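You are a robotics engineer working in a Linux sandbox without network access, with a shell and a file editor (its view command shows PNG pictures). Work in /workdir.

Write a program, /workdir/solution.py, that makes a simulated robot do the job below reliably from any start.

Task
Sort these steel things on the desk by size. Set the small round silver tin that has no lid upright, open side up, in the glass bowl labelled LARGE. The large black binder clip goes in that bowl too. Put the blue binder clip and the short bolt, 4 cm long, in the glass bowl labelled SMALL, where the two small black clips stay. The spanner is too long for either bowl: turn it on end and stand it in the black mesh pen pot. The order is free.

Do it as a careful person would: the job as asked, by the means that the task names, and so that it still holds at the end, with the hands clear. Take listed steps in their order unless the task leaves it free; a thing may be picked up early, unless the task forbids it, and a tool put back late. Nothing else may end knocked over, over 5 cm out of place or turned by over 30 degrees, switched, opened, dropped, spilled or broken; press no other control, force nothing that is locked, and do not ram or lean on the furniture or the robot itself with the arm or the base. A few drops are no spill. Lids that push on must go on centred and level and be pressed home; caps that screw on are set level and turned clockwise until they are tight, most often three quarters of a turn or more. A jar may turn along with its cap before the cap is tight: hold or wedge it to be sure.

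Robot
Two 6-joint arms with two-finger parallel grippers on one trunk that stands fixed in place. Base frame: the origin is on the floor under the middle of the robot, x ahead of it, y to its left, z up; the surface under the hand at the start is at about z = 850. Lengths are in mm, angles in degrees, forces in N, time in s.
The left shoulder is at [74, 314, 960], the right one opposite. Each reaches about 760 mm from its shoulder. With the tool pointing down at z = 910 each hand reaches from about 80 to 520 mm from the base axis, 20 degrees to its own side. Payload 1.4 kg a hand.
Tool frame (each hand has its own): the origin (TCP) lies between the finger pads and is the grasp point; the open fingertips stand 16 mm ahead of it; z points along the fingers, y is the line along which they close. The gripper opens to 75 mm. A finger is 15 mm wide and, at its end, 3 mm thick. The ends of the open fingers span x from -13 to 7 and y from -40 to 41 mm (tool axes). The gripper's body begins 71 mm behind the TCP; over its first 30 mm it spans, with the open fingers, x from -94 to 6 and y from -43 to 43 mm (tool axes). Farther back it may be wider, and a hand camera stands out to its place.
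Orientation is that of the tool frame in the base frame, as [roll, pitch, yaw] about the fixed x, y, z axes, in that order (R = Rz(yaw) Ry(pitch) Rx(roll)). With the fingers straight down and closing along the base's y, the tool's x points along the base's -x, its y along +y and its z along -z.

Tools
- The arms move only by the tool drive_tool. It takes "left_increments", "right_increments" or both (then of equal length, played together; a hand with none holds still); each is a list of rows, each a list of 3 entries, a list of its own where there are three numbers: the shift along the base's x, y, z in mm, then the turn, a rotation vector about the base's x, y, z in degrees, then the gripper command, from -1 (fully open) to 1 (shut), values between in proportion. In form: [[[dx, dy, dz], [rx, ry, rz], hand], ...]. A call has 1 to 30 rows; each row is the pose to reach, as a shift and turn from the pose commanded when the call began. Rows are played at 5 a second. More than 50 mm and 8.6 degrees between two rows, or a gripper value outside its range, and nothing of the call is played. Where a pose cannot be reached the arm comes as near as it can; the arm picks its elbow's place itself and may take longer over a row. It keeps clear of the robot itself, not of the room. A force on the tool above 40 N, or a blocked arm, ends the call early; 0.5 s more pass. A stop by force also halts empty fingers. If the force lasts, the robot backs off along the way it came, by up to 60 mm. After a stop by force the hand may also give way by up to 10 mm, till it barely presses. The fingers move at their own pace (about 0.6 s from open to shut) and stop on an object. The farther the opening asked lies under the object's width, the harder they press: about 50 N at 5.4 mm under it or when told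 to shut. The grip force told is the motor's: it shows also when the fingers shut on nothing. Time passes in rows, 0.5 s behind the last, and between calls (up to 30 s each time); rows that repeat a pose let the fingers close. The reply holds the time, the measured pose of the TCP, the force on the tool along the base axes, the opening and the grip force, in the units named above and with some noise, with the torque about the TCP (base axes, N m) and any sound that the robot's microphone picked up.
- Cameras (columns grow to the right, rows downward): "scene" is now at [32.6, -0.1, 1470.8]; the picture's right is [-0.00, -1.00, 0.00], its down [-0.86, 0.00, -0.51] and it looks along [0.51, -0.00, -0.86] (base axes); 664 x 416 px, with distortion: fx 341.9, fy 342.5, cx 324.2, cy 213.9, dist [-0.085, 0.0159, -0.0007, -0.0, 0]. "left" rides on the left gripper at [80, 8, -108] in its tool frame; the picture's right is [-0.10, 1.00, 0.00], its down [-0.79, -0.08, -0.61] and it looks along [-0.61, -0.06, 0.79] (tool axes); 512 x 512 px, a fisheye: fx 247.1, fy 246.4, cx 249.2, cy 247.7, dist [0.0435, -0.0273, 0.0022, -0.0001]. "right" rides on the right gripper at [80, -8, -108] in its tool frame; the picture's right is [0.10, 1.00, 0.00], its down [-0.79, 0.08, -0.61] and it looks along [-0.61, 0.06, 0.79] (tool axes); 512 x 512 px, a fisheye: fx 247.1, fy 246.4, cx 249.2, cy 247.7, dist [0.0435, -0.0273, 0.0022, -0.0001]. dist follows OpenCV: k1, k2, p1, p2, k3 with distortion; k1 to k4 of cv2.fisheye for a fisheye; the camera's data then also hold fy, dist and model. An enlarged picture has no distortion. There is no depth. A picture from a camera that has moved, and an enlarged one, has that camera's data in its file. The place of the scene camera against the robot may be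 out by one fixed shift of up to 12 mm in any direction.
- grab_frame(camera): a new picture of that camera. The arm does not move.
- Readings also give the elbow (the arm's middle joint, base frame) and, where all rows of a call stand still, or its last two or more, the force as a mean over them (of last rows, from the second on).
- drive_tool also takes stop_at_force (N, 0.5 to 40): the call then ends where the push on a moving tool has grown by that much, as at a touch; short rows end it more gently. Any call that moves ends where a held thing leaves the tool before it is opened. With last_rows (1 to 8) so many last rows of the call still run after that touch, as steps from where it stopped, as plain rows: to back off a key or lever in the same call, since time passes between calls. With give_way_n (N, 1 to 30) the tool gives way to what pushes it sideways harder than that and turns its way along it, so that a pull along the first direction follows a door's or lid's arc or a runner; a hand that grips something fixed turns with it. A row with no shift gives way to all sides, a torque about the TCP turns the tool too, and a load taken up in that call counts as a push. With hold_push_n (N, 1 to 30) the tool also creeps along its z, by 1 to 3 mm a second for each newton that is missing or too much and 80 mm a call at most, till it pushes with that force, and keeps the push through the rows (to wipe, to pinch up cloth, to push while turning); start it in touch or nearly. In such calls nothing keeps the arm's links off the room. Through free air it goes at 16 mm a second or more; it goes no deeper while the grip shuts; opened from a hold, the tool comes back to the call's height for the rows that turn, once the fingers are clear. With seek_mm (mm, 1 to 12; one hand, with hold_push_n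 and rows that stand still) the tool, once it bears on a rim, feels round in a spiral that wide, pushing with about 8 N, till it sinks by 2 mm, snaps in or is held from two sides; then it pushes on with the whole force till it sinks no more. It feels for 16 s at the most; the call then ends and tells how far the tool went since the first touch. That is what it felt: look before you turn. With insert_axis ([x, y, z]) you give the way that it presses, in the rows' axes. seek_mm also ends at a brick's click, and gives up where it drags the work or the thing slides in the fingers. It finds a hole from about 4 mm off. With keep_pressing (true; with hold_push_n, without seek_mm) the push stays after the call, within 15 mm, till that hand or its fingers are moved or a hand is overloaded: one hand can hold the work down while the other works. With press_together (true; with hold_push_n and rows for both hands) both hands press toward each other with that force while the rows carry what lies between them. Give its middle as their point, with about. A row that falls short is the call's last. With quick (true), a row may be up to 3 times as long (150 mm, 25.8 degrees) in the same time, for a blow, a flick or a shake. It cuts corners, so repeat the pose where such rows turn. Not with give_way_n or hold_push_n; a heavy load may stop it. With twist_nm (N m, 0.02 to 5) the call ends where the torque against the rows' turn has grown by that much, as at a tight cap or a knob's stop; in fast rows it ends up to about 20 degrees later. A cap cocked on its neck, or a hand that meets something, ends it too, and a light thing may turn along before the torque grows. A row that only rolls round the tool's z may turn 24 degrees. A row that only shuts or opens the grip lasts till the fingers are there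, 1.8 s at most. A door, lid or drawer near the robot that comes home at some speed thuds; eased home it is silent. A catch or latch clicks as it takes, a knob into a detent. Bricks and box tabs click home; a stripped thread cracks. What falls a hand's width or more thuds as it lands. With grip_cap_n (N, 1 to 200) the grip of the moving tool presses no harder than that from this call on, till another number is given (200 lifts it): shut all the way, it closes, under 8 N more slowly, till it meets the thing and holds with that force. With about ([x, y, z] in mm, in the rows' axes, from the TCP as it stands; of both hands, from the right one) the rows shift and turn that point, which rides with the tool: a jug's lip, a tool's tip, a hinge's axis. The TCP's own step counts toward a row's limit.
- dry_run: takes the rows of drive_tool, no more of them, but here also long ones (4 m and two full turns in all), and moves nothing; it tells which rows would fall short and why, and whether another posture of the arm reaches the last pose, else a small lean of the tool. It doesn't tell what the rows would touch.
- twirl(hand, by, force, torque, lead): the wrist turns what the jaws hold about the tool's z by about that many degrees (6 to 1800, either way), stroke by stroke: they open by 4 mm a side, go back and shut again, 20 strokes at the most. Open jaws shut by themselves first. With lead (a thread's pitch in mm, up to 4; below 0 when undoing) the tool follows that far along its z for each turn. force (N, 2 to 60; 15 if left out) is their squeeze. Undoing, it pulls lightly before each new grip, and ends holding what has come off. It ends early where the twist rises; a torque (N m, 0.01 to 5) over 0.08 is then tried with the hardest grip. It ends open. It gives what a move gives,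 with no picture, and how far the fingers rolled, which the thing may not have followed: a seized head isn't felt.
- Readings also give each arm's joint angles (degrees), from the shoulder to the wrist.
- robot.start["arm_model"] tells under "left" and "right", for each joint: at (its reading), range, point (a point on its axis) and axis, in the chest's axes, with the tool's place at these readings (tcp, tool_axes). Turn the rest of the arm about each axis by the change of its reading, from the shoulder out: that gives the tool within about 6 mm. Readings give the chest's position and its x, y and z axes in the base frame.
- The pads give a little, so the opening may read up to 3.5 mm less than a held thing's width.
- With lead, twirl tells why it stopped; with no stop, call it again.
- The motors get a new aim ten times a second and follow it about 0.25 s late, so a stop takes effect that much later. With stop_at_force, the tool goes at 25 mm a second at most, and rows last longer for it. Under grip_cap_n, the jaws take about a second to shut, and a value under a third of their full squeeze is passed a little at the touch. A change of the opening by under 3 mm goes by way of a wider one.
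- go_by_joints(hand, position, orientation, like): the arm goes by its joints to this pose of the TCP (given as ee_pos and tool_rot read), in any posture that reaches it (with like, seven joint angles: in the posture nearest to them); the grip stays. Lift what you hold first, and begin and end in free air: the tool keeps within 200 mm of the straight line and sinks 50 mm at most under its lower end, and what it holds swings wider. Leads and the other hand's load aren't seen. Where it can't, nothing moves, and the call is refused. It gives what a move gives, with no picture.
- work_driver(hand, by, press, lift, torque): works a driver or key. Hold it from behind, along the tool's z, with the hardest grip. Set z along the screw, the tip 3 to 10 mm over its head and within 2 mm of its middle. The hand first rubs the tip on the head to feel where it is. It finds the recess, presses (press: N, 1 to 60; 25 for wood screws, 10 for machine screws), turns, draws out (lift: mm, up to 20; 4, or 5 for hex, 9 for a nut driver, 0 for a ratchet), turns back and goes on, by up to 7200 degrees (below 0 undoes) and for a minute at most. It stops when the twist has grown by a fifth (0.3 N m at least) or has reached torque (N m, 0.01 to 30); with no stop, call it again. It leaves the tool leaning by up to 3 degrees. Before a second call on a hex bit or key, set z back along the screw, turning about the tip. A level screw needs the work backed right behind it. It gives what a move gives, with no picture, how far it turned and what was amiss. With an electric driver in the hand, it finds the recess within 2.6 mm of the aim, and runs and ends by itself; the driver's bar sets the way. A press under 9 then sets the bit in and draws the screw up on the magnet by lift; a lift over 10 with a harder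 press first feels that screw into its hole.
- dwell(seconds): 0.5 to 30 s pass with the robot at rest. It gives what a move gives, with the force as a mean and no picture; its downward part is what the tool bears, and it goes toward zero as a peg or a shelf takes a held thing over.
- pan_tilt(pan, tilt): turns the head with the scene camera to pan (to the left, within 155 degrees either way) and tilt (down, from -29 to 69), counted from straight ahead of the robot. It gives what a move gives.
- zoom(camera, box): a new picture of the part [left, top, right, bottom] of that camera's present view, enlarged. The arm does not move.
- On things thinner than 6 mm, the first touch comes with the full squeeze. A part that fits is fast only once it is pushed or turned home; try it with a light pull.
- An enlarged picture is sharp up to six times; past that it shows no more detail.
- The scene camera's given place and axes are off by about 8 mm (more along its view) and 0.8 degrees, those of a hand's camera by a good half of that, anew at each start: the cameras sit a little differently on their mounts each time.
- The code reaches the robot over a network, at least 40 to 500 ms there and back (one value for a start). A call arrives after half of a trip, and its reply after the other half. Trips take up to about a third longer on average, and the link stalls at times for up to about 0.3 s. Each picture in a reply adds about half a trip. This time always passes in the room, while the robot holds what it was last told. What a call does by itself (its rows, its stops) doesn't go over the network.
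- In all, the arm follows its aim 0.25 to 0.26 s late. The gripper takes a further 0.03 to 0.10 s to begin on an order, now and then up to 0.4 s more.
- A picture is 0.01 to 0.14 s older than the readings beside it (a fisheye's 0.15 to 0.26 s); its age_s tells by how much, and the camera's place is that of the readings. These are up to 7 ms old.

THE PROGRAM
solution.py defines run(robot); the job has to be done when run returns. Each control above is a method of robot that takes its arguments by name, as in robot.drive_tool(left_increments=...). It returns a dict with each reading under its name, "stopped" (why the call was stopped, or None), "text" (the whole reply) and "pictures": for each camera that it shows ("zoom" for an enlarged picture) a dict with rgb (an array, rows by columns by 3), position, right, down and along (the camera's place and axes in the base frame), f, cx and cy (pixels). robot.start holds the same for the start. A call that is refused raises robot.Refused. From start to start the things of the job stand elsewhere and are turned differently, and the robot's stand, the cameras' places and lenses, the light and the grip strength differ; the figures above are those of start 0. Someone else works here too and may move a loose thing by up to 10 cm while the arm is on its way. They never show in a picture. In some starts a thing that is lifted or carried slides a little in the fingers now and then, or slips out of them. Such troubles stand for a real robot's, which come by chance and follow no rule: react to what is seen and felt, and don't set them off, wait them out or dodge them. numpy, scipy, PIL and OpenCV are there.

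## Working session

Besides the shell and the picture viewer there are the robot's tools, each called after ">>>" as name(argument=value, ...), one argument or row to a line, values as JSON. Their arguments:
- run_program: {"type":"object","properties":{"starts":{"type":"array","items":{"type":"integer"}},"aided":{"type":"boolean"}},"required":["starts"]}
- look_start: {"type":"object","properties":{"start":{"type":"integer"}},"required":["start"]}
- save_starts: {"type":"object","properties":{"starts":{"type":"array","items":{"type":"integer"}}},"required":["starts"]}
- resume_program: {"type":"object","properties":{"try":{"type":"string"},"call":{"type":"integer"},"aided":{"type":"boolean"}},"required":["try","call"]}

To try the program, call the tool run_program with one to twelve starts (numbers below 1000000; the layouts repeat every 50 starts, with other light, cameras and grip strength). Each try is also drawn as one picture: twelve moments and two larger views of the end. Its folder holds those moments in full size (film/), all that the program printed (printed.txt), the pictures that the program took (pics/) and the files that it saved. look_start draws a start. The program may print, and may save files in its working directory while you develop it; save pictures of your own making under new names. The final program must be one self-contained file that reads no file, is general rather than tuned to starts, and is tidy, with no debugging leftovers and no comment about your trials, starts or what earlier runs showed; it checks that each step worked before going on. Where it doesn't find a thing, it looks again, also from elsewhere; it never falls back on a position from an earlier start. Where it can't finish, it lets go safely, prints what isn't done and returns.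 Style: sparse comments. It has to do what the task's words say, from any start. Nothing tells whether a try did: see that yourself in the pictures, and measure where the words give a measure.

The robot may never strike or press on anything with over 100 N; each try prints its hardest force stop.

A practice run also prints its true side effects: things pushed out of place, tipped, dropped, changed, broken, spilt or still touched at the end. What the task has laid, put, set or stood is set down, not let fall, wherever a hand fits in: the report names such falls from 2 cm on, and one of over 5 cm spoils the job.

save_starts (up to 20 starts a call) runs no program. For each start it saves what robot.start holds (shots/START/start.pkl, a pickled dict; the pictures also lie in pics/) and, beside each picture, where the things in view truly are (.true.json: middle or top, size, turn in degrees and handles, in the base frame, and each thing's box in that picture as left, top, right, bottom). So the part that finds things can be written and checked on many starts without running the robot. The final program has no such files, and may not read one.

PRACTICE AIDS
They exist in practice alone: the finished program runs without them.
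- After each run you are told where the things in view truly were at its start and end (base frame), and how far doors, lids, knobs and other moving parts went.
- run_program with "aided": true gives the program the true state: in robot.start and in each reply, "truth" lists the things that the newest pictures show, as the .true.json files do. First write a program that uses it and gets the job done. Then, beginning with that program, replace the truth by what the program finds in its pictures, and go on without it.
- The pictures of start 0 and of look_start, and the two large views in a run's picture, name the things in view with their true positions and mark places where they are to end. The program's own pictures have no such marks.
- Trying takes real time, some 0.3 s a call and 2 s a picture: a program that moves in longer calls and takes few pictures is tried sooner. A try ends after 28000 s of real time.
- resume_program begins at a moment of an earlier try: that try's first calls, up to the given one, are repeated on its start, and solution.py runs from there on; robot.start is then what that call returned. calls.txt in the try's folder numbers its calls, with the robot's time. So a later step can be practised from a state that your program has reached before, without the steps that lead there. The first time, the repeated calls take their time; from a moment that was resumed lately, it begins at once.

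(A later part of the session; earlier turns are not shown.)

```bash
cd /workdir; wc src/*.py; cat src/p6_job.py
```

```text
  336  1877 15125 src/p1_geom.py
  375  2698 20853 src/p2_vision.py
  147  1034  8849 src/p3_desk.py
  326  2017 17003 src/p4_arm.py
  181  1363  9823 src/p5_plan.py
  313  1464 13780 src/p6_job.py
 1678 10453 85433 total


# ---------------------------------------------------------------- the job

GOALS = {"tin": "LARGE", "large clip": "LARGE", "blue clip": "SMALL", "bolt": "SMALL", "spanner": "pot"}
SQUEEZE = {"tin": 25, "large clip": 30, "blue clip": 25, "bolt": 35, "spanner": 200}
ATTEMPTS = 6
SEARCHES = 3
ROUNDS = 24


class Job:
    def __init__(self, robot):
        self.robot, self.desk = robot, Desk(robot)
        self.arms = {side: Arm(robot, side, self.desk) for side in ("left", "right")}
        self.places, self.contents, self.blank, self.done = {}, {}, {"spanner": 0}, set()
        self.attempts, self.failed = dict.fromkeys(GOALS, 0), {kind: [] for kind in GOALS}
        self.searches, self.doubted = 0, set()

    def use(self, arm):
        """Gives one arm the desk to itself."""
        for other in self.arms.values():
            if other is not arm:
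                other.park()
        return arm

    def carrier(self):
        return next((arm for arm in self.arms.values() if arm.load is not None), None)

    def loose(self):
        """The kinds that are neither in their place nor in a hand."""
        held = self.carrier() and self.carrier().load.kind
        return [kind for kind in GOALS if kind not in self.done and kind != held]

    # looking

    def survey(self):
        self.use(None)
        self.desk.survey(self.loose())
        self.desk.filled &= "spanner" not in self.desk.things
        truth_check(self)  #D

    def prepare(self):
        """Calibrates the arms and tells the bowls apart: SMALL is the one that holds the black clips."""
        signs = {}
        for side, arm in self.arms.items():
            if not arm.calibrated:
                self.use(arm).calibrate()
            signs[side] = self.inspect(side)
        large, small = sorted(signs, key=lambda side: signs[side]["large clip"])
        self.places = {"SMALL": small, "LARGE": large, "pot": "pot"}
        self.blank.update({kind: signs[self.places[GOALS[kind]]][kind] for kind in ("large clip", "blue clip", "bolt")}, tin=0)

    def track(self, view, place):
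        """Updates a vessel's place from a picture."""
        known = self.desk.vessels[place]
        found = fit_rim(view, known)
        note("  rim", place, (found.at - known.at)[:2].round(1), round(found.score, 2), round(found.seen, 2))  #D
        if found.seen > 0.3 and found.score < 0.35:
            self.doubt(place, f"the rim of a {known.kind} is not where it was")
        elif found.seen > 0.3:
            known.at = found.at

    def doubt(self, subject, complaint):
        """Asks for a new survey, unless the last one has already found the subject where it is now taken to be."""
        at = {**self.desk.vessels, **self.desk.things}[subject].at
        if not any(name == subject and np.linalg.norm(at - place) < 6 for name, place in self.doubted):
            self.doubted.add((subject, tuple(at)))
            raise Setback(complaint)

    def inspect(self, place):
        """Looks into a bowl from above, notes what lies in it and tells the signs of each kind."""
        arm, bowl = self.use(self.arms[place]), self.desk.vessels[place]
        arm.open(STROKE)
        q = arm.viewpoint(bowl.at, 170, np.arange(-140, 141, 20))
        if q is None:
            raise Setback("no view into a bowl was found")
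        arm.travel(q)
        view = arm.look()
        self.track(view, place)
        self.contents[place], signs = self.desk.contents(view, bowl)
        note("  inspect", place, {k: round(float(v), 2) for k, v in signs.items()}, (self.contents[place][0].at - bowl.at).round(1))  #D
        return signs

    def confirm(self, kind):
        """Looks whether a thing is in its vessel."""
        place = self.places[GOALS[kind]]
        if place == "pot":
            self.use(None)
            signs = {kind: self.desk.pot_change() if self.desk.filled else 0}
            note("  pot", signs)  #D
        else:
            signs = self.inspect(place)
        if signs[kind] - self.blank[kind] > SIGNS[kind]:
            self.done.add(kind)
            if kind == "blue clip":
                self.blank["bolt"] = signs["bolt"]
        return kind in self.done

    def search(self):
        """Looks for what the scene camera does not find: in its vessel, then over the desk with the hand cameras."""
        desk = self.desk
        missing = [kind for kind in self.loose() if kind not in desk.things and not self.confirm(kind)]
        for side, arm in self.arms.items():
            bowl, out = desk.vessels[side].at, np.array([0, 130 * arm.sign, 0])
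            for target in (bowl + out / 3 + [60, 0, 0], desk.vessels["pot"].at + [60, 0, 0], bowl + out - [90, 0, 0], bowl - [130, 0, 0]):
                q = arm.viewpoint(target, 240, np.arange(-140, 141, 20)) if missing else None
                if q is not None:
                    self.use(arm).travel(q)
                    desk.find_things(arm.look(), missing)
                    missing = [kind for kind in missing if kind not in desk.things]

    def check_surroundings(self, view, target):
        """Makes sure that what stands near a thing is still where the map has it."""
        for place, vessel in self.desk.vessels.items():
            ray = vessel.at + vessel.height * UP - view.eye
            if np.linalg.norm(vessel.at - target.at) < 200 and unit(ray)[2] < -0.6:
                fit = fit_rim(view, vessel)
                note("  near", place, round(fit.score, 2), round(fit.seen, 2))  #D
                if fit.seen > 0.5 and fit.score < 0.2:
                    self.doubt(place, f"the rim of a {vessel.kind} is not where it was")
        for thing in self.desk.things.values():
            if thing is not target and np.linalg.norm(thing.at - target.at) < 120 + thing.reach:
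                fit = self.desk.measure(view, thing, 5, 5)
                note("  near", thing.kind, round(fit.score, 2), round(fit.seen, 2))  #D
                if fit.seen > 0.8 and fit.score < 0.12:
                    self.doubt(thing.kind, f"the {thing.kind} is not where it was")

    # moving things

    def hover(self, arm, p, R, height):
        """Brings the hand over a pose, as low as is safe, and looks."""
        q = arm.solve(p, R)[0][0]
        for extra in (0, 15, 30, 50, 75):
            above = arm.column(q, p[2] + height + extra)[-1]
            if clearance(carried(arm.body(), *arm.poses(above)), self.desk.obstacles())[0] > 13:
                break
        self.use(arm).travel(above)
        return arm.look()

    def plan(self, thing):
        place = self.places[GOALS[thing.kind]]
        for arms in ([arm for side, arm in self.arms.items() if place in (side, "pot")], self.arms.values()):
            plan = plan_transfer(arms, thing, self.desk.vessels[place], self.contents.get(place), self.desk.obstacles(),
                                 self.failed[thing.kind])
            if plan is not None:
                note("pick", thing.kind, plan[0].side, describe(plan[1]), "->", describe(plan[2]))  #D
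                return plan[:2]
        raise Setback(f"no way to move the {thing.kind} was found")

    def pick(self, kind):
        desk = self.desk
        for _ in range(3):
            thing = desk.things[kind]
            arm, grasp = self.plan(thing)
            self.use(arm).open(grasp.opening)
            view = self.hover(arm, grasp.p, grasp.R, 42)
            seen = desk.measure(view, thing, 16, 14)
            note("  seen", (seen.at - thing.at)[:2].round(1), round(seen.yaw - thing.yaw, 1), round(seen.score, 2), round(seen.seen, 2))  #D
            keep("hover", view, seen)  #D
            if seen.score < 0.8 * LEAST_FIT[kind]:
                self.failed[kind] += [grasp.R] * (self.attempts[kind] > 1)
                raise Setback(f"the {kind} is not where it was")
            self.check_surroundings(view, thing)
            desk.things[kind] = seen
            if np.linalg.norm(seen.at - thing.at) < 7 and abs(seen.yaw - thing.yaw) < 8:
                break
        else:
            raise Setback(f"the {kind} could not be pinned down")
        twist = turn((seen.yaw - thing.yaw) * UP)
        p, R = seen.at + twist @ (grasp.p - thing.at), twist @ grasp.R
        arm.settle(p, R)
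        short = arm.lower(p, R, 0 if kind == "tin" else 5)
        note("  down", round(short, 1), (arm.pose()[0] - p).round(1), turn_between(arm.pose()[1], R).round(1))  #D
        if short > 4.5:
            self.failed[kind].append(R)
            raise Setback(f"the fingers met something over the {kind}")
        arm.shut(SQUEEZE[kind])
        note("  width", arm.width)  #D
        if not -4.5 < arm.width - grasp.load.width < 5.5:
            arm.open(grasp.opening)
            self.failed[kind].append(R)
            raise Setback(f"the grip on the {kind} failed")
        arm.load, arm.load.source = grasp.load, (arm.pose()[0], R)
        del desk.things[kind]
        arm.rise(30, 0.3)
        self.check_grip(arm)

    def check_grip(self, arm):
        if not arm.holding():
            raise Setback(f"the {arm.load.kind} is no longer in the fingers")

    def deliver(self, arm):
        desk, kind = self.desk, arm.load.kind
        place = self.places[GOALS[kind]]
        vessel = desk.vessels[place]
        release = plan_release(arm, arm.load, vessel, self.contents.get(place), desk.obstacles())
        if release is None:
            self.failed[kind].append(arm.load.source[1])
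            self.put_back(arm)
            raise Setback(f"no way to set the {kind} down was found")
        before = vessel.at
        bottom = carried(arm.body(), release.p, release.R)[:, 2].min()
        view = self.hover(arm, release.p, release.R, DESK + vessel.height + 24 - bottom)
        self.check_grip(arm)
        keep("over", view)  #D
        if place == "pot":  #D
            keep("overpot", desk.enlarge(vessel.at + 170 * UP, 0.3).moved(desk.error), vessel)  #D
        self.track(view, place)
        p = release.p + vessel.at - before
        arm.settle(p, release.R)
        short = arm.lower(p, release.R, 6 if place == "pot" else 0)
        note("  set", describe(release), round(short, 1), (arm.pose()[0] - p).round(1), turn_between(arm.pose()[1], release.R).round(1), arm.width)  #D
        self.check_grip(arm)
        if short > (25 if place == "pot" else 12):
            raise Setback(f"the {kind} met something on its way down")
        arm.open(release.opening)
        arm.load = None
        if place == "pot":
            arm.back_off(70)
            arm.rise(40)
            desk.filled = True
        else:
            arm.climb(DESK + vessel.height + 40)
        if not self.confirm(kind):
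            raise Setback(f"the {kind} was not seen in its place")

    def put_back(self, arm):
        """Sets what the hand holds down where it was taken."""
        p, R = arm.load.source
        self.hover(arm, p, R, 42)
        arm.settle(p, R)
        if arm.lower(p, R) > 15:
            raise Setback(f"the {arm.load.kind} could not be put back")
        arm.open(arm.width + 14)
        arm.load = None
        arm.climb(p[2] + 60)

    def recover(self):
        """Gets the hands out of wherever they are; what is still held stays held."""
        for arm in self.arms.values():
            if not arm.parked:
                arm.read(self.robot.dwell(seconds=0.5))
                if arm.load is not None and not arm.holding():
                    arm.load = None
                arm.climb(arm.pose()[0][2] + 60)
                if arm.load is None:
                    arm.open(STROKE)

    def next_step(self):
        """Does the next transfer; false when there is nothing to try."""
        arm = self.carrier()
        if arm is None:
            kinds = [kind for kind in GOALS if kind in self.desk.things and self.attempts[kind] < ATTEMPTS]
            if not kinds:
                return False
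            self.attempts[kinds[0]] += 1
            self.pick(kinds[0])
        else:
            kind = arm.load.kind
            self.attempts[kind] += 1
            if self.attempts[kind] % 3 == 0:
                self.failed[kind].append(arm.load.source[1])
                self.put_back(arm)
                raise Setback(f"the {kind} needs another grip")
        self.deliver(self.carrier())
        return True

    def work(self):
        """One round: map the desk and do all that can be done. True if no further round is of use."""
        self.survey()
        if not self.places:
            self.prepare()
        if len(self.desk.things) < len(self.loose()) and self.carrier() is None and self.searches < SEARCHES:
            self.searches += 1
            self.search()
        moved = False
        while self.next_step():
            moved = True
        return len(self.done) == len(GOALS) or not moved

    def finish(self):
        for _ in range(3):
            try:
                if self.carrier() is not None:
                    self.put_back(self.carrier())
                self.use(None)
                break
            except (Setback, self.robot.Refused) as trouble:
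                print(f"Clearing the hands: {trouble}.")
        for kind in GOALS:
            if kind not in self.done:
                print(f"Not done: the {kind} has not been seen in its place.")

    def run(self):
        troubled = False
        for _ in range(ROUNDS):
            try:
                if troubled:
                    self.recover()
                troubled = False
                if self.work():
                    break
            except (Setback, self.robot.Refused) as trouble:
                print(f"Looking again: {trouble}.")
                troubled = True
        self.finish()


def run(robot):
    robot = Recorder(robot)  #D
    Job(robot).run()
    robot.finish()  #D
```

```bash
cd /workdir; cat src/p4_arm.py src/p5_plan.py
```

```text
# ---------------------------------------------------------------- the arms

# joint zeros (6), base shift (3), camera shift (3) and turn (3), give of four joints per N m
SPREAD = np.array([1.5, 1.5, 1.5, 4, 1.5, 4, 15, 15, 10, 5, 5, 5, 0.6, 0.6, 0.6, 0.08, 0.1, 0.3, 0.6])
TYPICAL = np.concatenate([np.zeros(15), [0.1, 0.15, 0.4, 0.8]])
LINK_MASSES = (1.5, 1.0, 0.45, 0.4, 0.75)
# the arm does not follow its aim well with the elbow or the wrist nearly in line
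SINGULAR = np.array([[0, 0], [0, 0], [29, 0], [0, 0], [10, -10], [0, 0]])


class Arm:
    """One arm. Poses are true poses on the map; joint angles are as the motors read them."""

    def __init__(self, robot, side, desk):
        self.robot, self.side, self.desk = robot, side, desk
        self.sign = 1 if side == "left" else -1
        self.chain = Chain(robot.start["arm_model"][side], np.array(robot.start["chest position"]))
        self.limits = self.chain.limits + SINGULAR
        self.read(robot.start)
        self.aim, self.opening, self.load, self.parked = self.q, STROKE, None, False
        camera, (p, R) = View(robot.start["pictures"][side]), self.reported
        self.mount = R.T @ (camera.eye - p), R.T @ camera.axes
        self.fit, self.sightings, self.tips, self.calibrated = TYPICAL.copy(), [], None, False

    def read(self, reply):
        self.reported = (np.array(reply[f"{self.side}_ee_pos"]),
                         Rotation.from_euler("xyz", reply[f"{self.side}_tool_rot"], degrees=True).as_matrix())
        self.q = self.chain.inverse(*self.reported, np.array(reply[f"{self.side}_joint angles"])[JOINTS])[0][0]
        self.width = reply[f"{self.side}_width"]

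    # kinematics

    def offsets(self, q, fit):
        """How far the joints truly stand from their readings."""
        tcp, tool, pivots, axes = self.chain.forward(q)
        centres = [(pivots[:, 1] + pivots[:, 2]) / 2, (pivots[:, 2] + pivots[:, 3]) / 2, pivots[:, 3], pivots[:, 4],
                   (pivots[:, 5] + tcp) / 2 - 20 * tool[:, :, 0]]
        torque = np.zeros((len(tcp), 6))
        for link, (mass, centre) in enumerate(zip(LINK_MASSES, centres), 2):
            moment = np.cross(centre[:, None] - pivots[:, :link], -UP) * mass * 9.81e-3
            torque[:, :link] += (moment * axes[:, :link]).sum(2)
        return fit[:6] + torque * np.pad(fit[15:], 1)

    def poses(self, q, fit=None):
        fit = self.fit if fit is None else fit
        p, R = self.chain.forward(q + self.offsets(q, fit))[:2]
        return p + fit[6:9], R

    def pose(self):
        return [part[0] for part in self.poses(self.q)]

    def camera_mount(self, fit):
        return self.mount[0] + fit[9:12], turn(fit[12:15]) @ self.mount[1]

    def solve(self, p, R, seed=None, weight=4.0):
        """Joint angles for true poses, and how many degrees each keeps from the limits (below 0: out of reach)."""
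        limits = self.limits + self.offsets(self.q, self.fit).T + [1.5, -1.5]
        q, short = self.chain.inverse(p - self.fit[6:9], R, seed, limits, weight)
        q = q - self.offsets(q - self.fit[:6], self.fit)
        spare = np.minimum(q - self.limits[:, 0], self.limits[:, 1] - q).min(1)
        return q, np.where(short < 0.5, spare, -short)

    def holding(self):
        return -5 < self.width - self.load.width < 6

    def body(self):
        points = hand_points(round(self.width))
        return points if self.load is None else np.vstack([points, self.load.points])

    # motion

    def play(self, path, **options):
        """Sends joint aims as rows."""
        self.parked = False
        path = np.clip(np.atleast_2d(path), *(self.chain.limits + 0.9 * SINGULAR + [0.5, -0.5]).T)
        for first in range(0, len(path), 28):
            part = path[first:first + 28]
            p, R = self.chain.forward(np.vstack([self.aim, part]))[:2]
            rows = [[(p[k] - p[0]).tolist(), turn_between(R[k], R[0]).tolist(), 1 - 2 * self.opening / STROKE]
                    for k in range(1, len(p))]
            reply = self.robot.drive_tool(**{f"{self.side}_increments": rows}, **options)
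            self.read(reply)
            trouble = reply["stopped"] or next((key for key in reply if "out of reach" in key), None)
            self.aim = self.q if trouble else part[-1]
            if trouble:
                raise Setback(f"the {self.side} arm stopped: {trouble}")

    def follow(self, path, pace=1.0):
        """Moves the aim through a joint path at an even speed, easing in and out."""
        path = np.vstack([self.aim, path])
        path = np.vstack([np.linspace(a, b, int(np.abs(b - a).max()) + 2)[1:] for a, b in zip(path[:-1], path[1:])])
        path = np.vstack([self.aim, path])
        p, R = self.chain.forward(path)[:2]
        lengths = np.maximum.reduce([np.linalg.norm(np.diff(p, axis=0), axis=1) / 36, np.abs(np.diff(path, axis=0)).max(1) / 7,
                                     np.linalg.norm(turn_between(R[1:], R[:-1]), axis=1) / 7])
        clock = np.append(0, np.cumsum(lengths + 1e-9)) / pace
        count = int(clock[-1] + 0.5) + 1 + 2 * (clock[-1] > 2)
        speed = np.minimum(np.minimum(np.arange(count), np.arange(count)[::-1]) * 0.3 + 0.4, 1)
        moments = np.cumsum(speed) / speed.sum() * clock[-1]
        self.play(np.column_stack([np.interp(moments, clock, joint) for joint in path.T]))

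    def column(self, q, top):
        """The joint path straight up from a posture; where a joint runs out, the hand leans."""
        p, R = (part[0] for part in self.poses(q))
        heights = np.arange(top - p[2], 0, -15)[::-1]
        if not len(heights):
            return q[None]
        return np.vstack([q, self.solve(p + heights[:, None] * UP, R, q, 0.3)[0]])

    def rise(self, height, pace=0.5):
        self.follow(self.column(self.q, self.pose()[0][2] + height), pace)

    def climb(self, top):
        """Rises straight up out of a tight place, in steps that are corrected sideways."""
        p, R = self.pose()
        for step in (6, 10, 14):
            self.steer(np.append(p[:2], min(self.pose()[0][2] + step, top)), R)
        self.rise(max(top - self.pose()[0][2], 0.0))

    def back_off(self, distance):
        p, R = self.pose()
        self.follow(self.solve(p - np.outer(np.arange(10, distance + 1, 10), R[:, 2]), R, self.q, 1.0)[0] + self.aim - self.q, 0.3)

    def route(self, goal):
        """Up, across and down, no higher than it takes to stay well clear of everything."""
        ends, body, ways = self.poses(np.array([self.q, goal]))[0][:, 2], self.body(), []
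        least = 112 if self.load is None and np.abs(goal - self.q).max() > 12 else 30
        for top in (0, *(ends.max() + np.array([0, 20, 40, 65, 90, 120, 160, 200, 250]))):
            up, down = self.column(self.q, top), self.column(goal, top)[::-1]
            across = np.linspace(up[-1], down[0], int(np.abs(down[0] - up[-1]).max() / 1.5) + 2)
            points = carried(body, *self.poses(across))
            gap = min(clearance(points, self.desk.obstacles()).min(), points[..., 2].min() - DESK - least + 22)
            ways.append((gap, (up, across, down)))
            if gap > 22:
                break
        gap, way = max(ways, key=lambda way: way[0])
        if gap < 10:
            raise Setback(f"the {self.side} arm found no free way")
        return way

    def travel(self, goal):
        up, across, down = self.route(goal)
        pace = 1.0 if self.load is None else 0.7
        if len(up) > 1:
            self.follow(up, 0.7 * pace)
        self.follow(across, pace)
        if len(down) > 1:
            self.follow(down + (self.aim - self.q) / 2, 0.6 * pace)

    def steer(self, p, R):
        """Moves the aim by what the hand still lacks of a pose."""
        self.follow(self.aim + self.solve(p, R, self.q, 0.5)[0] - self.q, 0.4)

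    def settle(self, p, R):
        """Brings the hand over a point; its height matters little."""
        for _ in range(5):
            at = self.pose()[0]
            if np.linalg.norm((p - at)[:2]) < 1.5:
                break
            self.steer(np.append(p[:2], at[2]), R)

    def lower(self, p, R, feel=0.0):
        """Sinks straight down to a pose, and on by feel, unless the hand meets something; tells how far above it stays.

        Friction lets the aim run ahead of the hand, so a halt well above the pose has to last to count as a touch.
        """
        stalled, slack, rest = 0.0, 14.0, self.aim
        for _ in range(70):
            height = self.pose()[0][2] - p[2]
            lag = self.pose()[0][2] - self.poses(self.aim)[0][0, 2]
            if stalled > 3.5 + 4 * max(height - 1, 0) or (stalled > 6 and lag > slack + 6):
                self.play((rest + self.aim) / 2 if height < 1 else rest)
                break
            if height + feel < 0.8:
                break
            step = min(np.clip(0.6 * (height - 6), 2, 15), max(height + feel, 1.2), 15 if stalled < 1 else 3)
            self.steer(p + (height - step) * UP, R)
            sunk = height - (self.pose()[0][2] - p[2])
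            if sunk > 0.4 * step:
                stalled, slack, rest = 0.0, max(slack, lag), self.aim
            else:
                stalled += step - sunk
            note("   lower", round(step, 1), round(sunk, 1), round(lag, 1), (self.pose()[0] - p).round(1), turn_between(self.pose()[1], R).round(1), level=2)  #D
        return self.pose()[0][2] - p[2]

    def open(self, opening):
        if self.opening != opening:
            self.opening = opening
            self.play(self.aim)

    def shut(self, force):
        self.opening = 0.0
        self.play([self.aim] * 4, grip_cap_n=force)

    def park(self):
        if self.parked:
            return
        if not self.desk.vessels:
            self.rise(max(0.0, DESK + 170 - self.pose()[0][2]), 0.8)
        goal = self.solve(np.array([272, 512 * self.sign, DESK + 170]), attitude(45 * self.sign, 15))[0][0]
        self.travel(goal)
        self.parked = True

    # sight

    def place_camera(self, view, q, fit):
        (p,), (R,) = self.poses(q, fit)
        eye, axes = self.camera_mount(fit)
        other = copy.copy(view)
        other.eye, other.axes = p + R @ eye, R @ axes
        return other

    def picture(self):
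        """A picture of the hand camera at its best known place, with the hand masked out."""
        self.read(self.robot.dwell(seconds=0.5))
        view = View(self.robot.grab_frame(camera=self.side)["pictures"][self.side])
        R = view.axes @ self.mount[1].T
        q = self.chain.inverse(view.eye - R @ self.mount[0], R, self.q)[0][0]
        view = self.place_camera(view, q, self.fit)
        hulls = hand_hulls(self.width) + ([] if self.load is None else self.load.hulls)
        view.hide([carried(hull, *self.poses(q))[0] for hull in hulls], 8 if self.calibrated else 16)
        view.q = q
        return view

    def look(self):
        """A picture registered on the map; each one that fits refines the arm's calibration."""
        view, atlas = self.picture(), self.desk.atlas
        placed, information, quality = atlas.register(view) if len(self.sightings) > 1 else (view, None, 0.0)
        if quality < 0.5 and len(self.sightings) < 4:
            errors = combinations((-4.5, 0, 4.5, 9), (-9, -4.5, 0, 4.5, 9)).T / (1 + len(self.sightings))
            guesses = [self.place_camera(view, view.q + [0, 0, 0, bend, 0, twist], self.fit) for bend, twist in errors]
            for guess in atlas.locate(guesses)[:4]:
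                placed, information, quality = max((placed, information, quality), atlas.register(guess), key=lambda r: r[2])
                if quality > 0.55:
                    break
        note("  look", self.side, round(quality, 2), (placed.eye - view.eye).round(1), turn_between(placed.axes, view.axes).round(1))  #D
        odd = self.calibrated and np.linalg.norm(turn_between(placed.axes, view.axes)) > 3
        if quality < 0.45 or (odd and quality < 0.7):
            return view
        spread = 4 * np.linalg.inv(information) + np.diag([0.5] * 3 + [0.15] * 3) ** 2
        self.sightings.append((view.q, placed.eye, placed.axes, np.linalg.cholesky(np.linalg.inv(spread)).T))
        self.refit()
        fitted = self.place_camera(view, view.q, self.fit)
        lever = fitted.axes.T @ (self.poses(view.q)[0][0] - fitted.eye)
        rest = placed.eye - fitted.eye + (placed.axes - fitted.axes) @ lever
        self.fit[6:9] += np.clip(0.7 * rest, -4, 4)
        note("  rest", rest.round(1), level=2)  #D
        return placed

    def refit(self):
        q, eyes, axes, weights = (np.array(part) for part in zip(*self.sightings))
        weights[-1] *= 1.5

        def misfit(x):
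            fit = TYPICAL + x * SPREAD
            (p, R), (eye, mount) = self.poses(q, fit), self.camera_mount(fit)
            errors = np.hstack([p + R @ eye - eyes, turn_between(R @ mount, axes)])
            parts = [(weights @ errors[..., None]).ravel(), x]
            if self.tips is not None:
                view, pixels, points = self.tips
                view.eye, view.axes = eye, mount
                parts.append((view.project(points) - pixels).ravel() / 1.5)
            return np.concatenate(parts)

        result = least_squares(misfit, (self.fit - TYPICAL) / SPREAD, loss="soft_l1", f_scale=2.5)
        self.fit = TYPICAL + result.x * SPREAD
        note("  refit", len(q), round(result.cost), self.fit.round(1), level=2)  #D

    def find_tips(self, views):
        """The fingertips are where the part that stays dark in all pictures ends."""
        view = copy.copy(views[0])
        view.eye, view.axes = self.camera_mount(self.fit)
        lightest = np.max([v.bright - np.percentile(v.bright, 80) for v in views], 0)
        points, pixels = FINGERTIP + np.outer([-1, 1], [0, self.width / 2 + 1.5, 0]), []
        for column, row in np.rint(view.project(points)).astype(int):
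            window = cv2.resize(lightest[row - 25:row + 35, column - 25:column + 25], None, fx=4, fy=4)
            _, labels = cv2.connectedComponents(np.uint8(window < np.percentile(window, (4, 70)).mean()))
            cells = np.argwhere(labels == np.bincount(labels[-1], minlength=2)[1:].argmax() + 1)
            if not len(cells) or cells[0, 0] == 0:
                return
            pixels.append((cells[cells[:, 0] < cells[0, 0] + 6].mean(0)[::-1] - 1.5) / 4 + [column - 25, row - 25])
        note("  tips", (np.array(pixels) - view.project(points)).round(1).tolist())  #D
        self.tips = view, np.array(pixels), points
        self.refit()

    def viewpoint(self, target, height, yaws, margin=22.0):
        """A posture from which the camera sees a place from as straight above as can be."""
        yaw, pitch, roll, dx, dy = combinations(yaws, (0, 12, 24, 36), (-25, 0, 25), (-180, -130, -90, -55, -25, 0),
                                                (-100, -50, 0, 50, 100))
        R, (eye, axes) = attitude(yaw, pitch, roll), self.camera_mount(self.fit)
        offset = np.column_stack([dx, dy, np.full_like(dx, height)])
        p = target + offset - R @ eye
        sight = np.einsum("nij,ni->nj", R @ axes, -unit(offset))
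        cost = np.hypot(dx, dy) + 0.4 * np.abs(roll) + 300 * np.maximum(np.abs(sight[:, 0]) - 0.4, 0)
        cost += 400 * np.maximum(np.abs(sight[:, 1] + 0.42) - 0.12, 0)
        for batch in np.array_split(np.argsort(cost), len(cost) // 150):
            q, spare = self.solve(p[batch], R[batch])
            points = carried(self.body(), p[batch], R[batch])
            lowered = points - np.float32(max(margin - 22, 0) * UP)
            good = (spare > 4) & (clearance(lowered, self.desk.obstacles()) > 22) & (lowered[..., 2].min(1) > DESK + 35)
            if good.any():
                return q[good.argmax()]
        return None

    def calibrate(self):
        """Looks at the desk from several postures until the arm's errors are known."""
        vessels = sorted((vessel.at for vessel in self.desk.vessels.values()), key=lambda at: -self.sign * at[1])
        near, middle, views = vessels[0], vessels[1], []
        stations = [((near + middle) / 2 - [70, 0, 0], 260, 0), (near - [70, 0, 0], 250, -80), (middle - [60, 0, 0], 240, 70),
                    (near - [20, 0, 0], 170, 0), (near - [130, 0, 0], 190, 75), (middle - [130, 0, 0], 200, -40),
                    (near - [100, 0, 0], 260, 30), (middle - [100, 0, 0], 270, 0)]
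        for target, height, twist in stations:
            ahead = target - self.chain.pivots[0]
            yaw = np.degrees(np.arctan2(ahead[1], ahead[0])) + self.sign * twist
            q = self.viewpoint(target, height, yaw + np.array([-12, 0, 12]), 22 if self.sightings else 50)
            if q is not None:
                self.travel(q)
                views.append(self.look())
            if len(self.sightings) >= 5:
                break
        if len(self.sightings) < 3:
            raise Setback(f"the {self.side} arm could not be calibrated")
        self.find_tips(views)
        self.calibrated = True


# ---------------------------------------------------------------- planning

class Load:
    """A thing as it sits in the hand, in the tool frame."""

    def __init__(self, thing, p, R):
        shape = SHAPES[thing.kind]
        self.kind, self.width, self.source = thing.kind, shape.width, None
        self.axes = R.T @ turn(thing.yaw * UP)
        self.origin = R.T @ (thing.at - p)
        self.points = np.float32(self.local(shape.points))
        self.solid = self.points[shape.solid][::2]
        self.hulls = [self.local(part) for part in (*shape.parts, *shape.wires)]
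        self.centre = self.local(shape.height / 2 * UP)
        self.foot = self.local(np.array([np.sign(self.centre @ self.axes[:, 0]) * shape.reach, 0, 4]))

    def local(self, points):
        return points @ self.axes.T + self.origin


class Move:
    """A pose at which the fingers shut or open."""

    def __init__(self, p, R, opening, cost, **more):
        self.p, self.R, self.opening, self.cost = p, R, opening, cost
        self.__dict__.update(more)


def crowding(gap, wanted):
    """The cost of keeping less than the wanted gap."""
    return 2 * np.maximum(wanted - gap, 0) + 15 * np.maximum(0.4 * wanted - gap, 0) + 1000 * (gap < 0.5)


def strain(spare):
    return 1.5 * np.maximum(10 - spare, 0) + 1000 * (spare < 2.5)


def hand_gaps(p, R, openings, obstacles):
    """The clearance of the hand from the obstacles, and of its body from the desk."""
    gaps = np.zeros(len(p))
    for opening in np.unique(openings):
        hand, chosen = hand_points(opening), np.broadcast_to(openings == opening, len(p))
        points = carried(hand, p[chosen], R[chosen])
        gaps[chosen] = np.minimum(clearance(points, obstacles), points[:, hand[:, 2] < -30, 2].min(1) - DESK - 4)
    return gaps


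def plan_grasps(arm, thing, obstacles):
    """Ways to take a thing from the desk, the best first."""
    shape, round_thing = SHAPES[thing.kind], thing.kind == "tin"
    headings, skews = (np.arange(0, 360, 15), [0]) if round_thing else ((0, 180), (-14, -7, 0, 7, 14))
    heading, skew, pitch, roll, grip, play = combinations(
        headings, skews, (-10, 0, 8, 16, 24, 32, 40), (-15, -10, -5, 0, 5, 10, 15), shape.grips, (13, 20, 28))
    R, opening = attitude(thing.yaw + heading + skew, pitch, roll), np.minimum(shape.width + play, STROKE)
    lowest = -16 * R[:, 2, 2] + np.maximum(-7 * R[:, 2, 0], 4 * R[:, 2, 0]) + np.abs(R[:, 2, 1]) * opening / 2
    lowest += 7 * round_thing
    ahead = np.minimum((lowest - 0.55 * shape.flank) / -R[:, 2, 2], 14)
    p = (thing.placed(np.outer(grip, [1, 0, 0])) - R[:, :, 2] * ahead[:, None]) * [1, 1, 0] + np.outer(DESK + lowest, UP)
    miss = np.abs(R[:, 2, 1]) * (opening + shape.width) / 2
    cost = 0.7 * np.abs(skew) + 0.8 * np.abs(roll) + 0.1 * np.abs(pitch - (6 if thing.kind == "spanner" else 16)) + 25 * np.maximum(miss - 0.45 * shape.flank, 0)
    cost += strain(arm.solve(p, R)[1]) + 2 * (0 < grip) * (grip < 10)
    keep = np.argsort(cost)[:min(900, (cost < 1000).sum())]
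    p, R, opening, cost = p[keep], R[keep], opening[keep], cost[keep]
    others = [obstacle for obstacle in obstacles if obstacle is not thing]
    cost += crowding(hand_gaps(p, R, opening, others), 12) + crowding(hand_gaps(p, R, opening, [thing]), 10) / 2
    moves, styles = [], set()
    for k, source in zip(np.argsort(cost), keep[np.argsort(cost)]):
        style = (0 if round_thing else heading[source], pitch[source], grip[source] > 0)
        if cost[k] < 500 and style not in styles:
            styles.add(style)
            aligned = Thing(thing.kind, p[k], thing.yaw + skew[source])
            aligned.at = thing.placed(np.array([grip[source], 0, 0])) - turn(aligned.yaw * UP)[:, 0] * grip[source]
            moves.append(Move(p[k], R[k], opening[k], cost[k], load=Load(aligned, p[k], R[k])))
    return moves


def reachable(arm, R, anchor, point):
    """Those attitudes in which the arm can bring a point of the tool near a place."""
    return R[arm.solve(point - R @ anchor, R)[1] > 0]


def cheapest(arm, p, R, opening, cost, obstacles, wanted):
    """Adds the costs of the hand's clearance and of the arm's posture, and picks the best pose."""
    best = None
    for batch in np.array_split(np.argsort(cost), len(cost) // 250 + 1)[:8]:
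        if not len(batch) or cost[batch[0]] >= (500 if best is None else best.cost):
            break
        gaps = hand_gaps(p[batch], R[batch], opening, obstacles)
        total = cost[batch] + crowding(gaps, wanted) + strain(arm.solve(p[batch], R[batch])[1])
        k = total.argmin()
        if total[k] < (500 if best is None else best.cost):
            best = Move(p[batch[k]], R[batch[k]], opening, total[k], gap=gaps[k])
    return best


def room_opposite(arm, bowl, spots, obstacles):
    """For each spot in a bowl, what it would cost to lay a clip on the far side of the floor from it."""
    costs = []
    for away in unit(bowl.at - spots):
        heading = np.degrees(np.arctan2(away[1], away[0]))
        R = attitude(*combinations(heading + np.array([-25, 0, 25, 155, 180, 205]), (0, 12, 22, 32, 42), (-10, 0, 10)))
        p = bowl.at + 18 * away + 28 * UP - 14 * R[:, :, 2]
        move = cheapest(arm, p, R, 38, np.zeros(len(p)), obstacles, 8)
        costs.append(25 if move is None else min(move.cost / 2, 25))
    return np.array(costs)


def plan_set_down(arm, load, bowl, contents, obstacles):
    """Where to let go of a small thing: low over the bowl's floor and clear of what lies there."""
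    opening = round(load.width + 6)
    obstacles = [Thing("wall", bowl.at), *(obstacle for obstacle in obstacles if obstacle is not bowl)]
    if load.kind == "tin":
        R = turn(np.outer(np.arange(0, 360, 10), UP)) @ load.axes.T
        spots = circle(bowl.at, 10.5, 12)
        cost = room_opposite(arm, bowl, spots, obstacles)
    else:
        R = attitude(*combinations(np.arange(0, 360, 20), (0, 12, 22, 32, 42), (-20, -10, 0, 10, 20)))
        spots = np.vstack([bowl.at, circle(bowl.at, 9, 6), circle(bowl.at, 16, 12), circle(bowl.at, 22, 16), circle(bowl.at, 26, 16)])
        cost = 0.15 * np.linalg.norm(spots - bowl.at, axis=1)
    R = reachable(arm, R, load.centre, bowl.at + 15 * UP)
    if not len(R):
        return None
    R, spots, cost = np.repeat(R, len(spots), 0), np.tile(spots, (len(R), 1)), np.tile(cost, len(R))
    tips = block((-4, 7), np.outer((-1, 1), (load.width / 2, opening / 2 + 3)).ravel(), [16])
    p, solid = spots - R @ load.centre, load.solid
    points = carried(np.vstack([solid, tips, load.points[::3]]), p, R)
    radius = np.linalg.norm(points[..., :2] - np.float32(bowl.at[:2]), axis=2)
    lift = (DESK + np.interp(radius, *PROFILES["bowl"]) - points[..., 2]).max(1) + 1.5
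    points[..., 2] += lift[:, None]
    beside = clearance(points[:, :len(solid) + len(tips)] * np.float32([1, 1, 0]) + np.float32(DESK + 8) * np.float32(UP), contents)
    for _ in range(5):
        step = np.clip(1.5 * (1 - clearance(points, contents)), 0, 6)
        lift, points[..., 2] = lift + step, points[..., 2] + step[:, None]
    p, near = p + lift[:, None] * UP, clearance(points, contents)
    floor = DESK + np.interp(np.linalg.norm(spots - bowl.at, axis=1) + 6, *PROFILES["bowl"])
    fall = (p + R @ load.centre)[:, 2] - floor - 1.5 - SHAPES[load.kind].height / 2
    cost = cost + fall + 2 * np.maximum(fall - 16, 0) + 20 * np.abs(R[:, 2, 1]) + crowding(49 - radius.max(1), 6)
    wanted = 3 if load.kind == "large clip" else 8
    cost += 4 * np.maximum(wanted - beside, 0) + 0.8 * np.maximum(wanted - near, 0) + 1000 * (near < 0)
    move = cheapest(arm, p, R, opening, cost, obstacles, 10)
    if move is not None:  #D
        k = np.abs(p - move.p).sum(1).argmin(); move.info = (fall[k], beside[k], near[k], *(spots[k] - bowl.at)[:2])  #D
    return move


def plan_stand(arm, load, pot, obstacles):
    """Where to let go of the spanner: its foot on the pot's floor, its shaft leaning close to the rim."""
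    down = unit(load.foot - load.centre)
    upright = Rotation.align_vectors([-UP], [down])[0].as_matrix()
    heading, toward, lean = combinations(np.arange(0, 360, 10), np.arange(0, 360, 30), (5, 11))
    side = turn(np.outer(toward, UP))
    R = turn(side[:, :, 1] * lean[:, None]) @ turn(np.outer(heading, UP)) @ upright
    p = pot.at + 4 * UP + side[:, :, 0] * np.where(lean > 8, 4, 12)[:, None] - R @ load.foot
    shaft = carried(load.points, p, R)
    radius = np.linalg.norm(shaft[..., :2] - pot.at[:2], axis=2) * (shaft[..., 2] < DESK + pot.height + 2)
    cost = crowding(35 - radius.max(1), 8)
    cost += 4 * (1 - (side[:, :, 0] * R[:, :, 2]).sum(1)) + strain(arm.solve(p, R)[1])
    return cheapest(arm, p, R, 45, cost, obstacles, 18)


def plan_release(arm, load, vessel, contents, obstacles):
    if vessel.kind == "pot":
        return plan_stand(arm, load, vessel, obstacles)
    return plan_set_down(arm, load, vessel, contents, obstacles)


def plan_transfer(arms, thing, vessel, contents, obstacles, failed):
    """The arm, grasp and release that together cost the least; attitudes that have failed are shunned."""
    options = [(grasp, arm) for arm in arms for grasp in plan_grasps(arm, thing, obstacles)]
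    for grasp, _ in options:
        grasp.cost += sum(max(30 - np.linalg.norm(turn_between(grasp.R, R)), 0) for R in failed)
    others, best, least = [obstacle for obstacle in obstacles if obstacle is not thing], None, np.inf
    for count, (grasp, arm) in enumerate(sorted(options, key=lambda option: option[0].cost)[:40]):
        if grasp.cost + count + 4 > least:
            break
        release = plan_release(arm, grasp.load, vessel, contents, others)
        if release is not None and grasp.cost + release.cost < least:
            best, least = (arm, grasp, release), grasp.cost + release.cost
    return best
```

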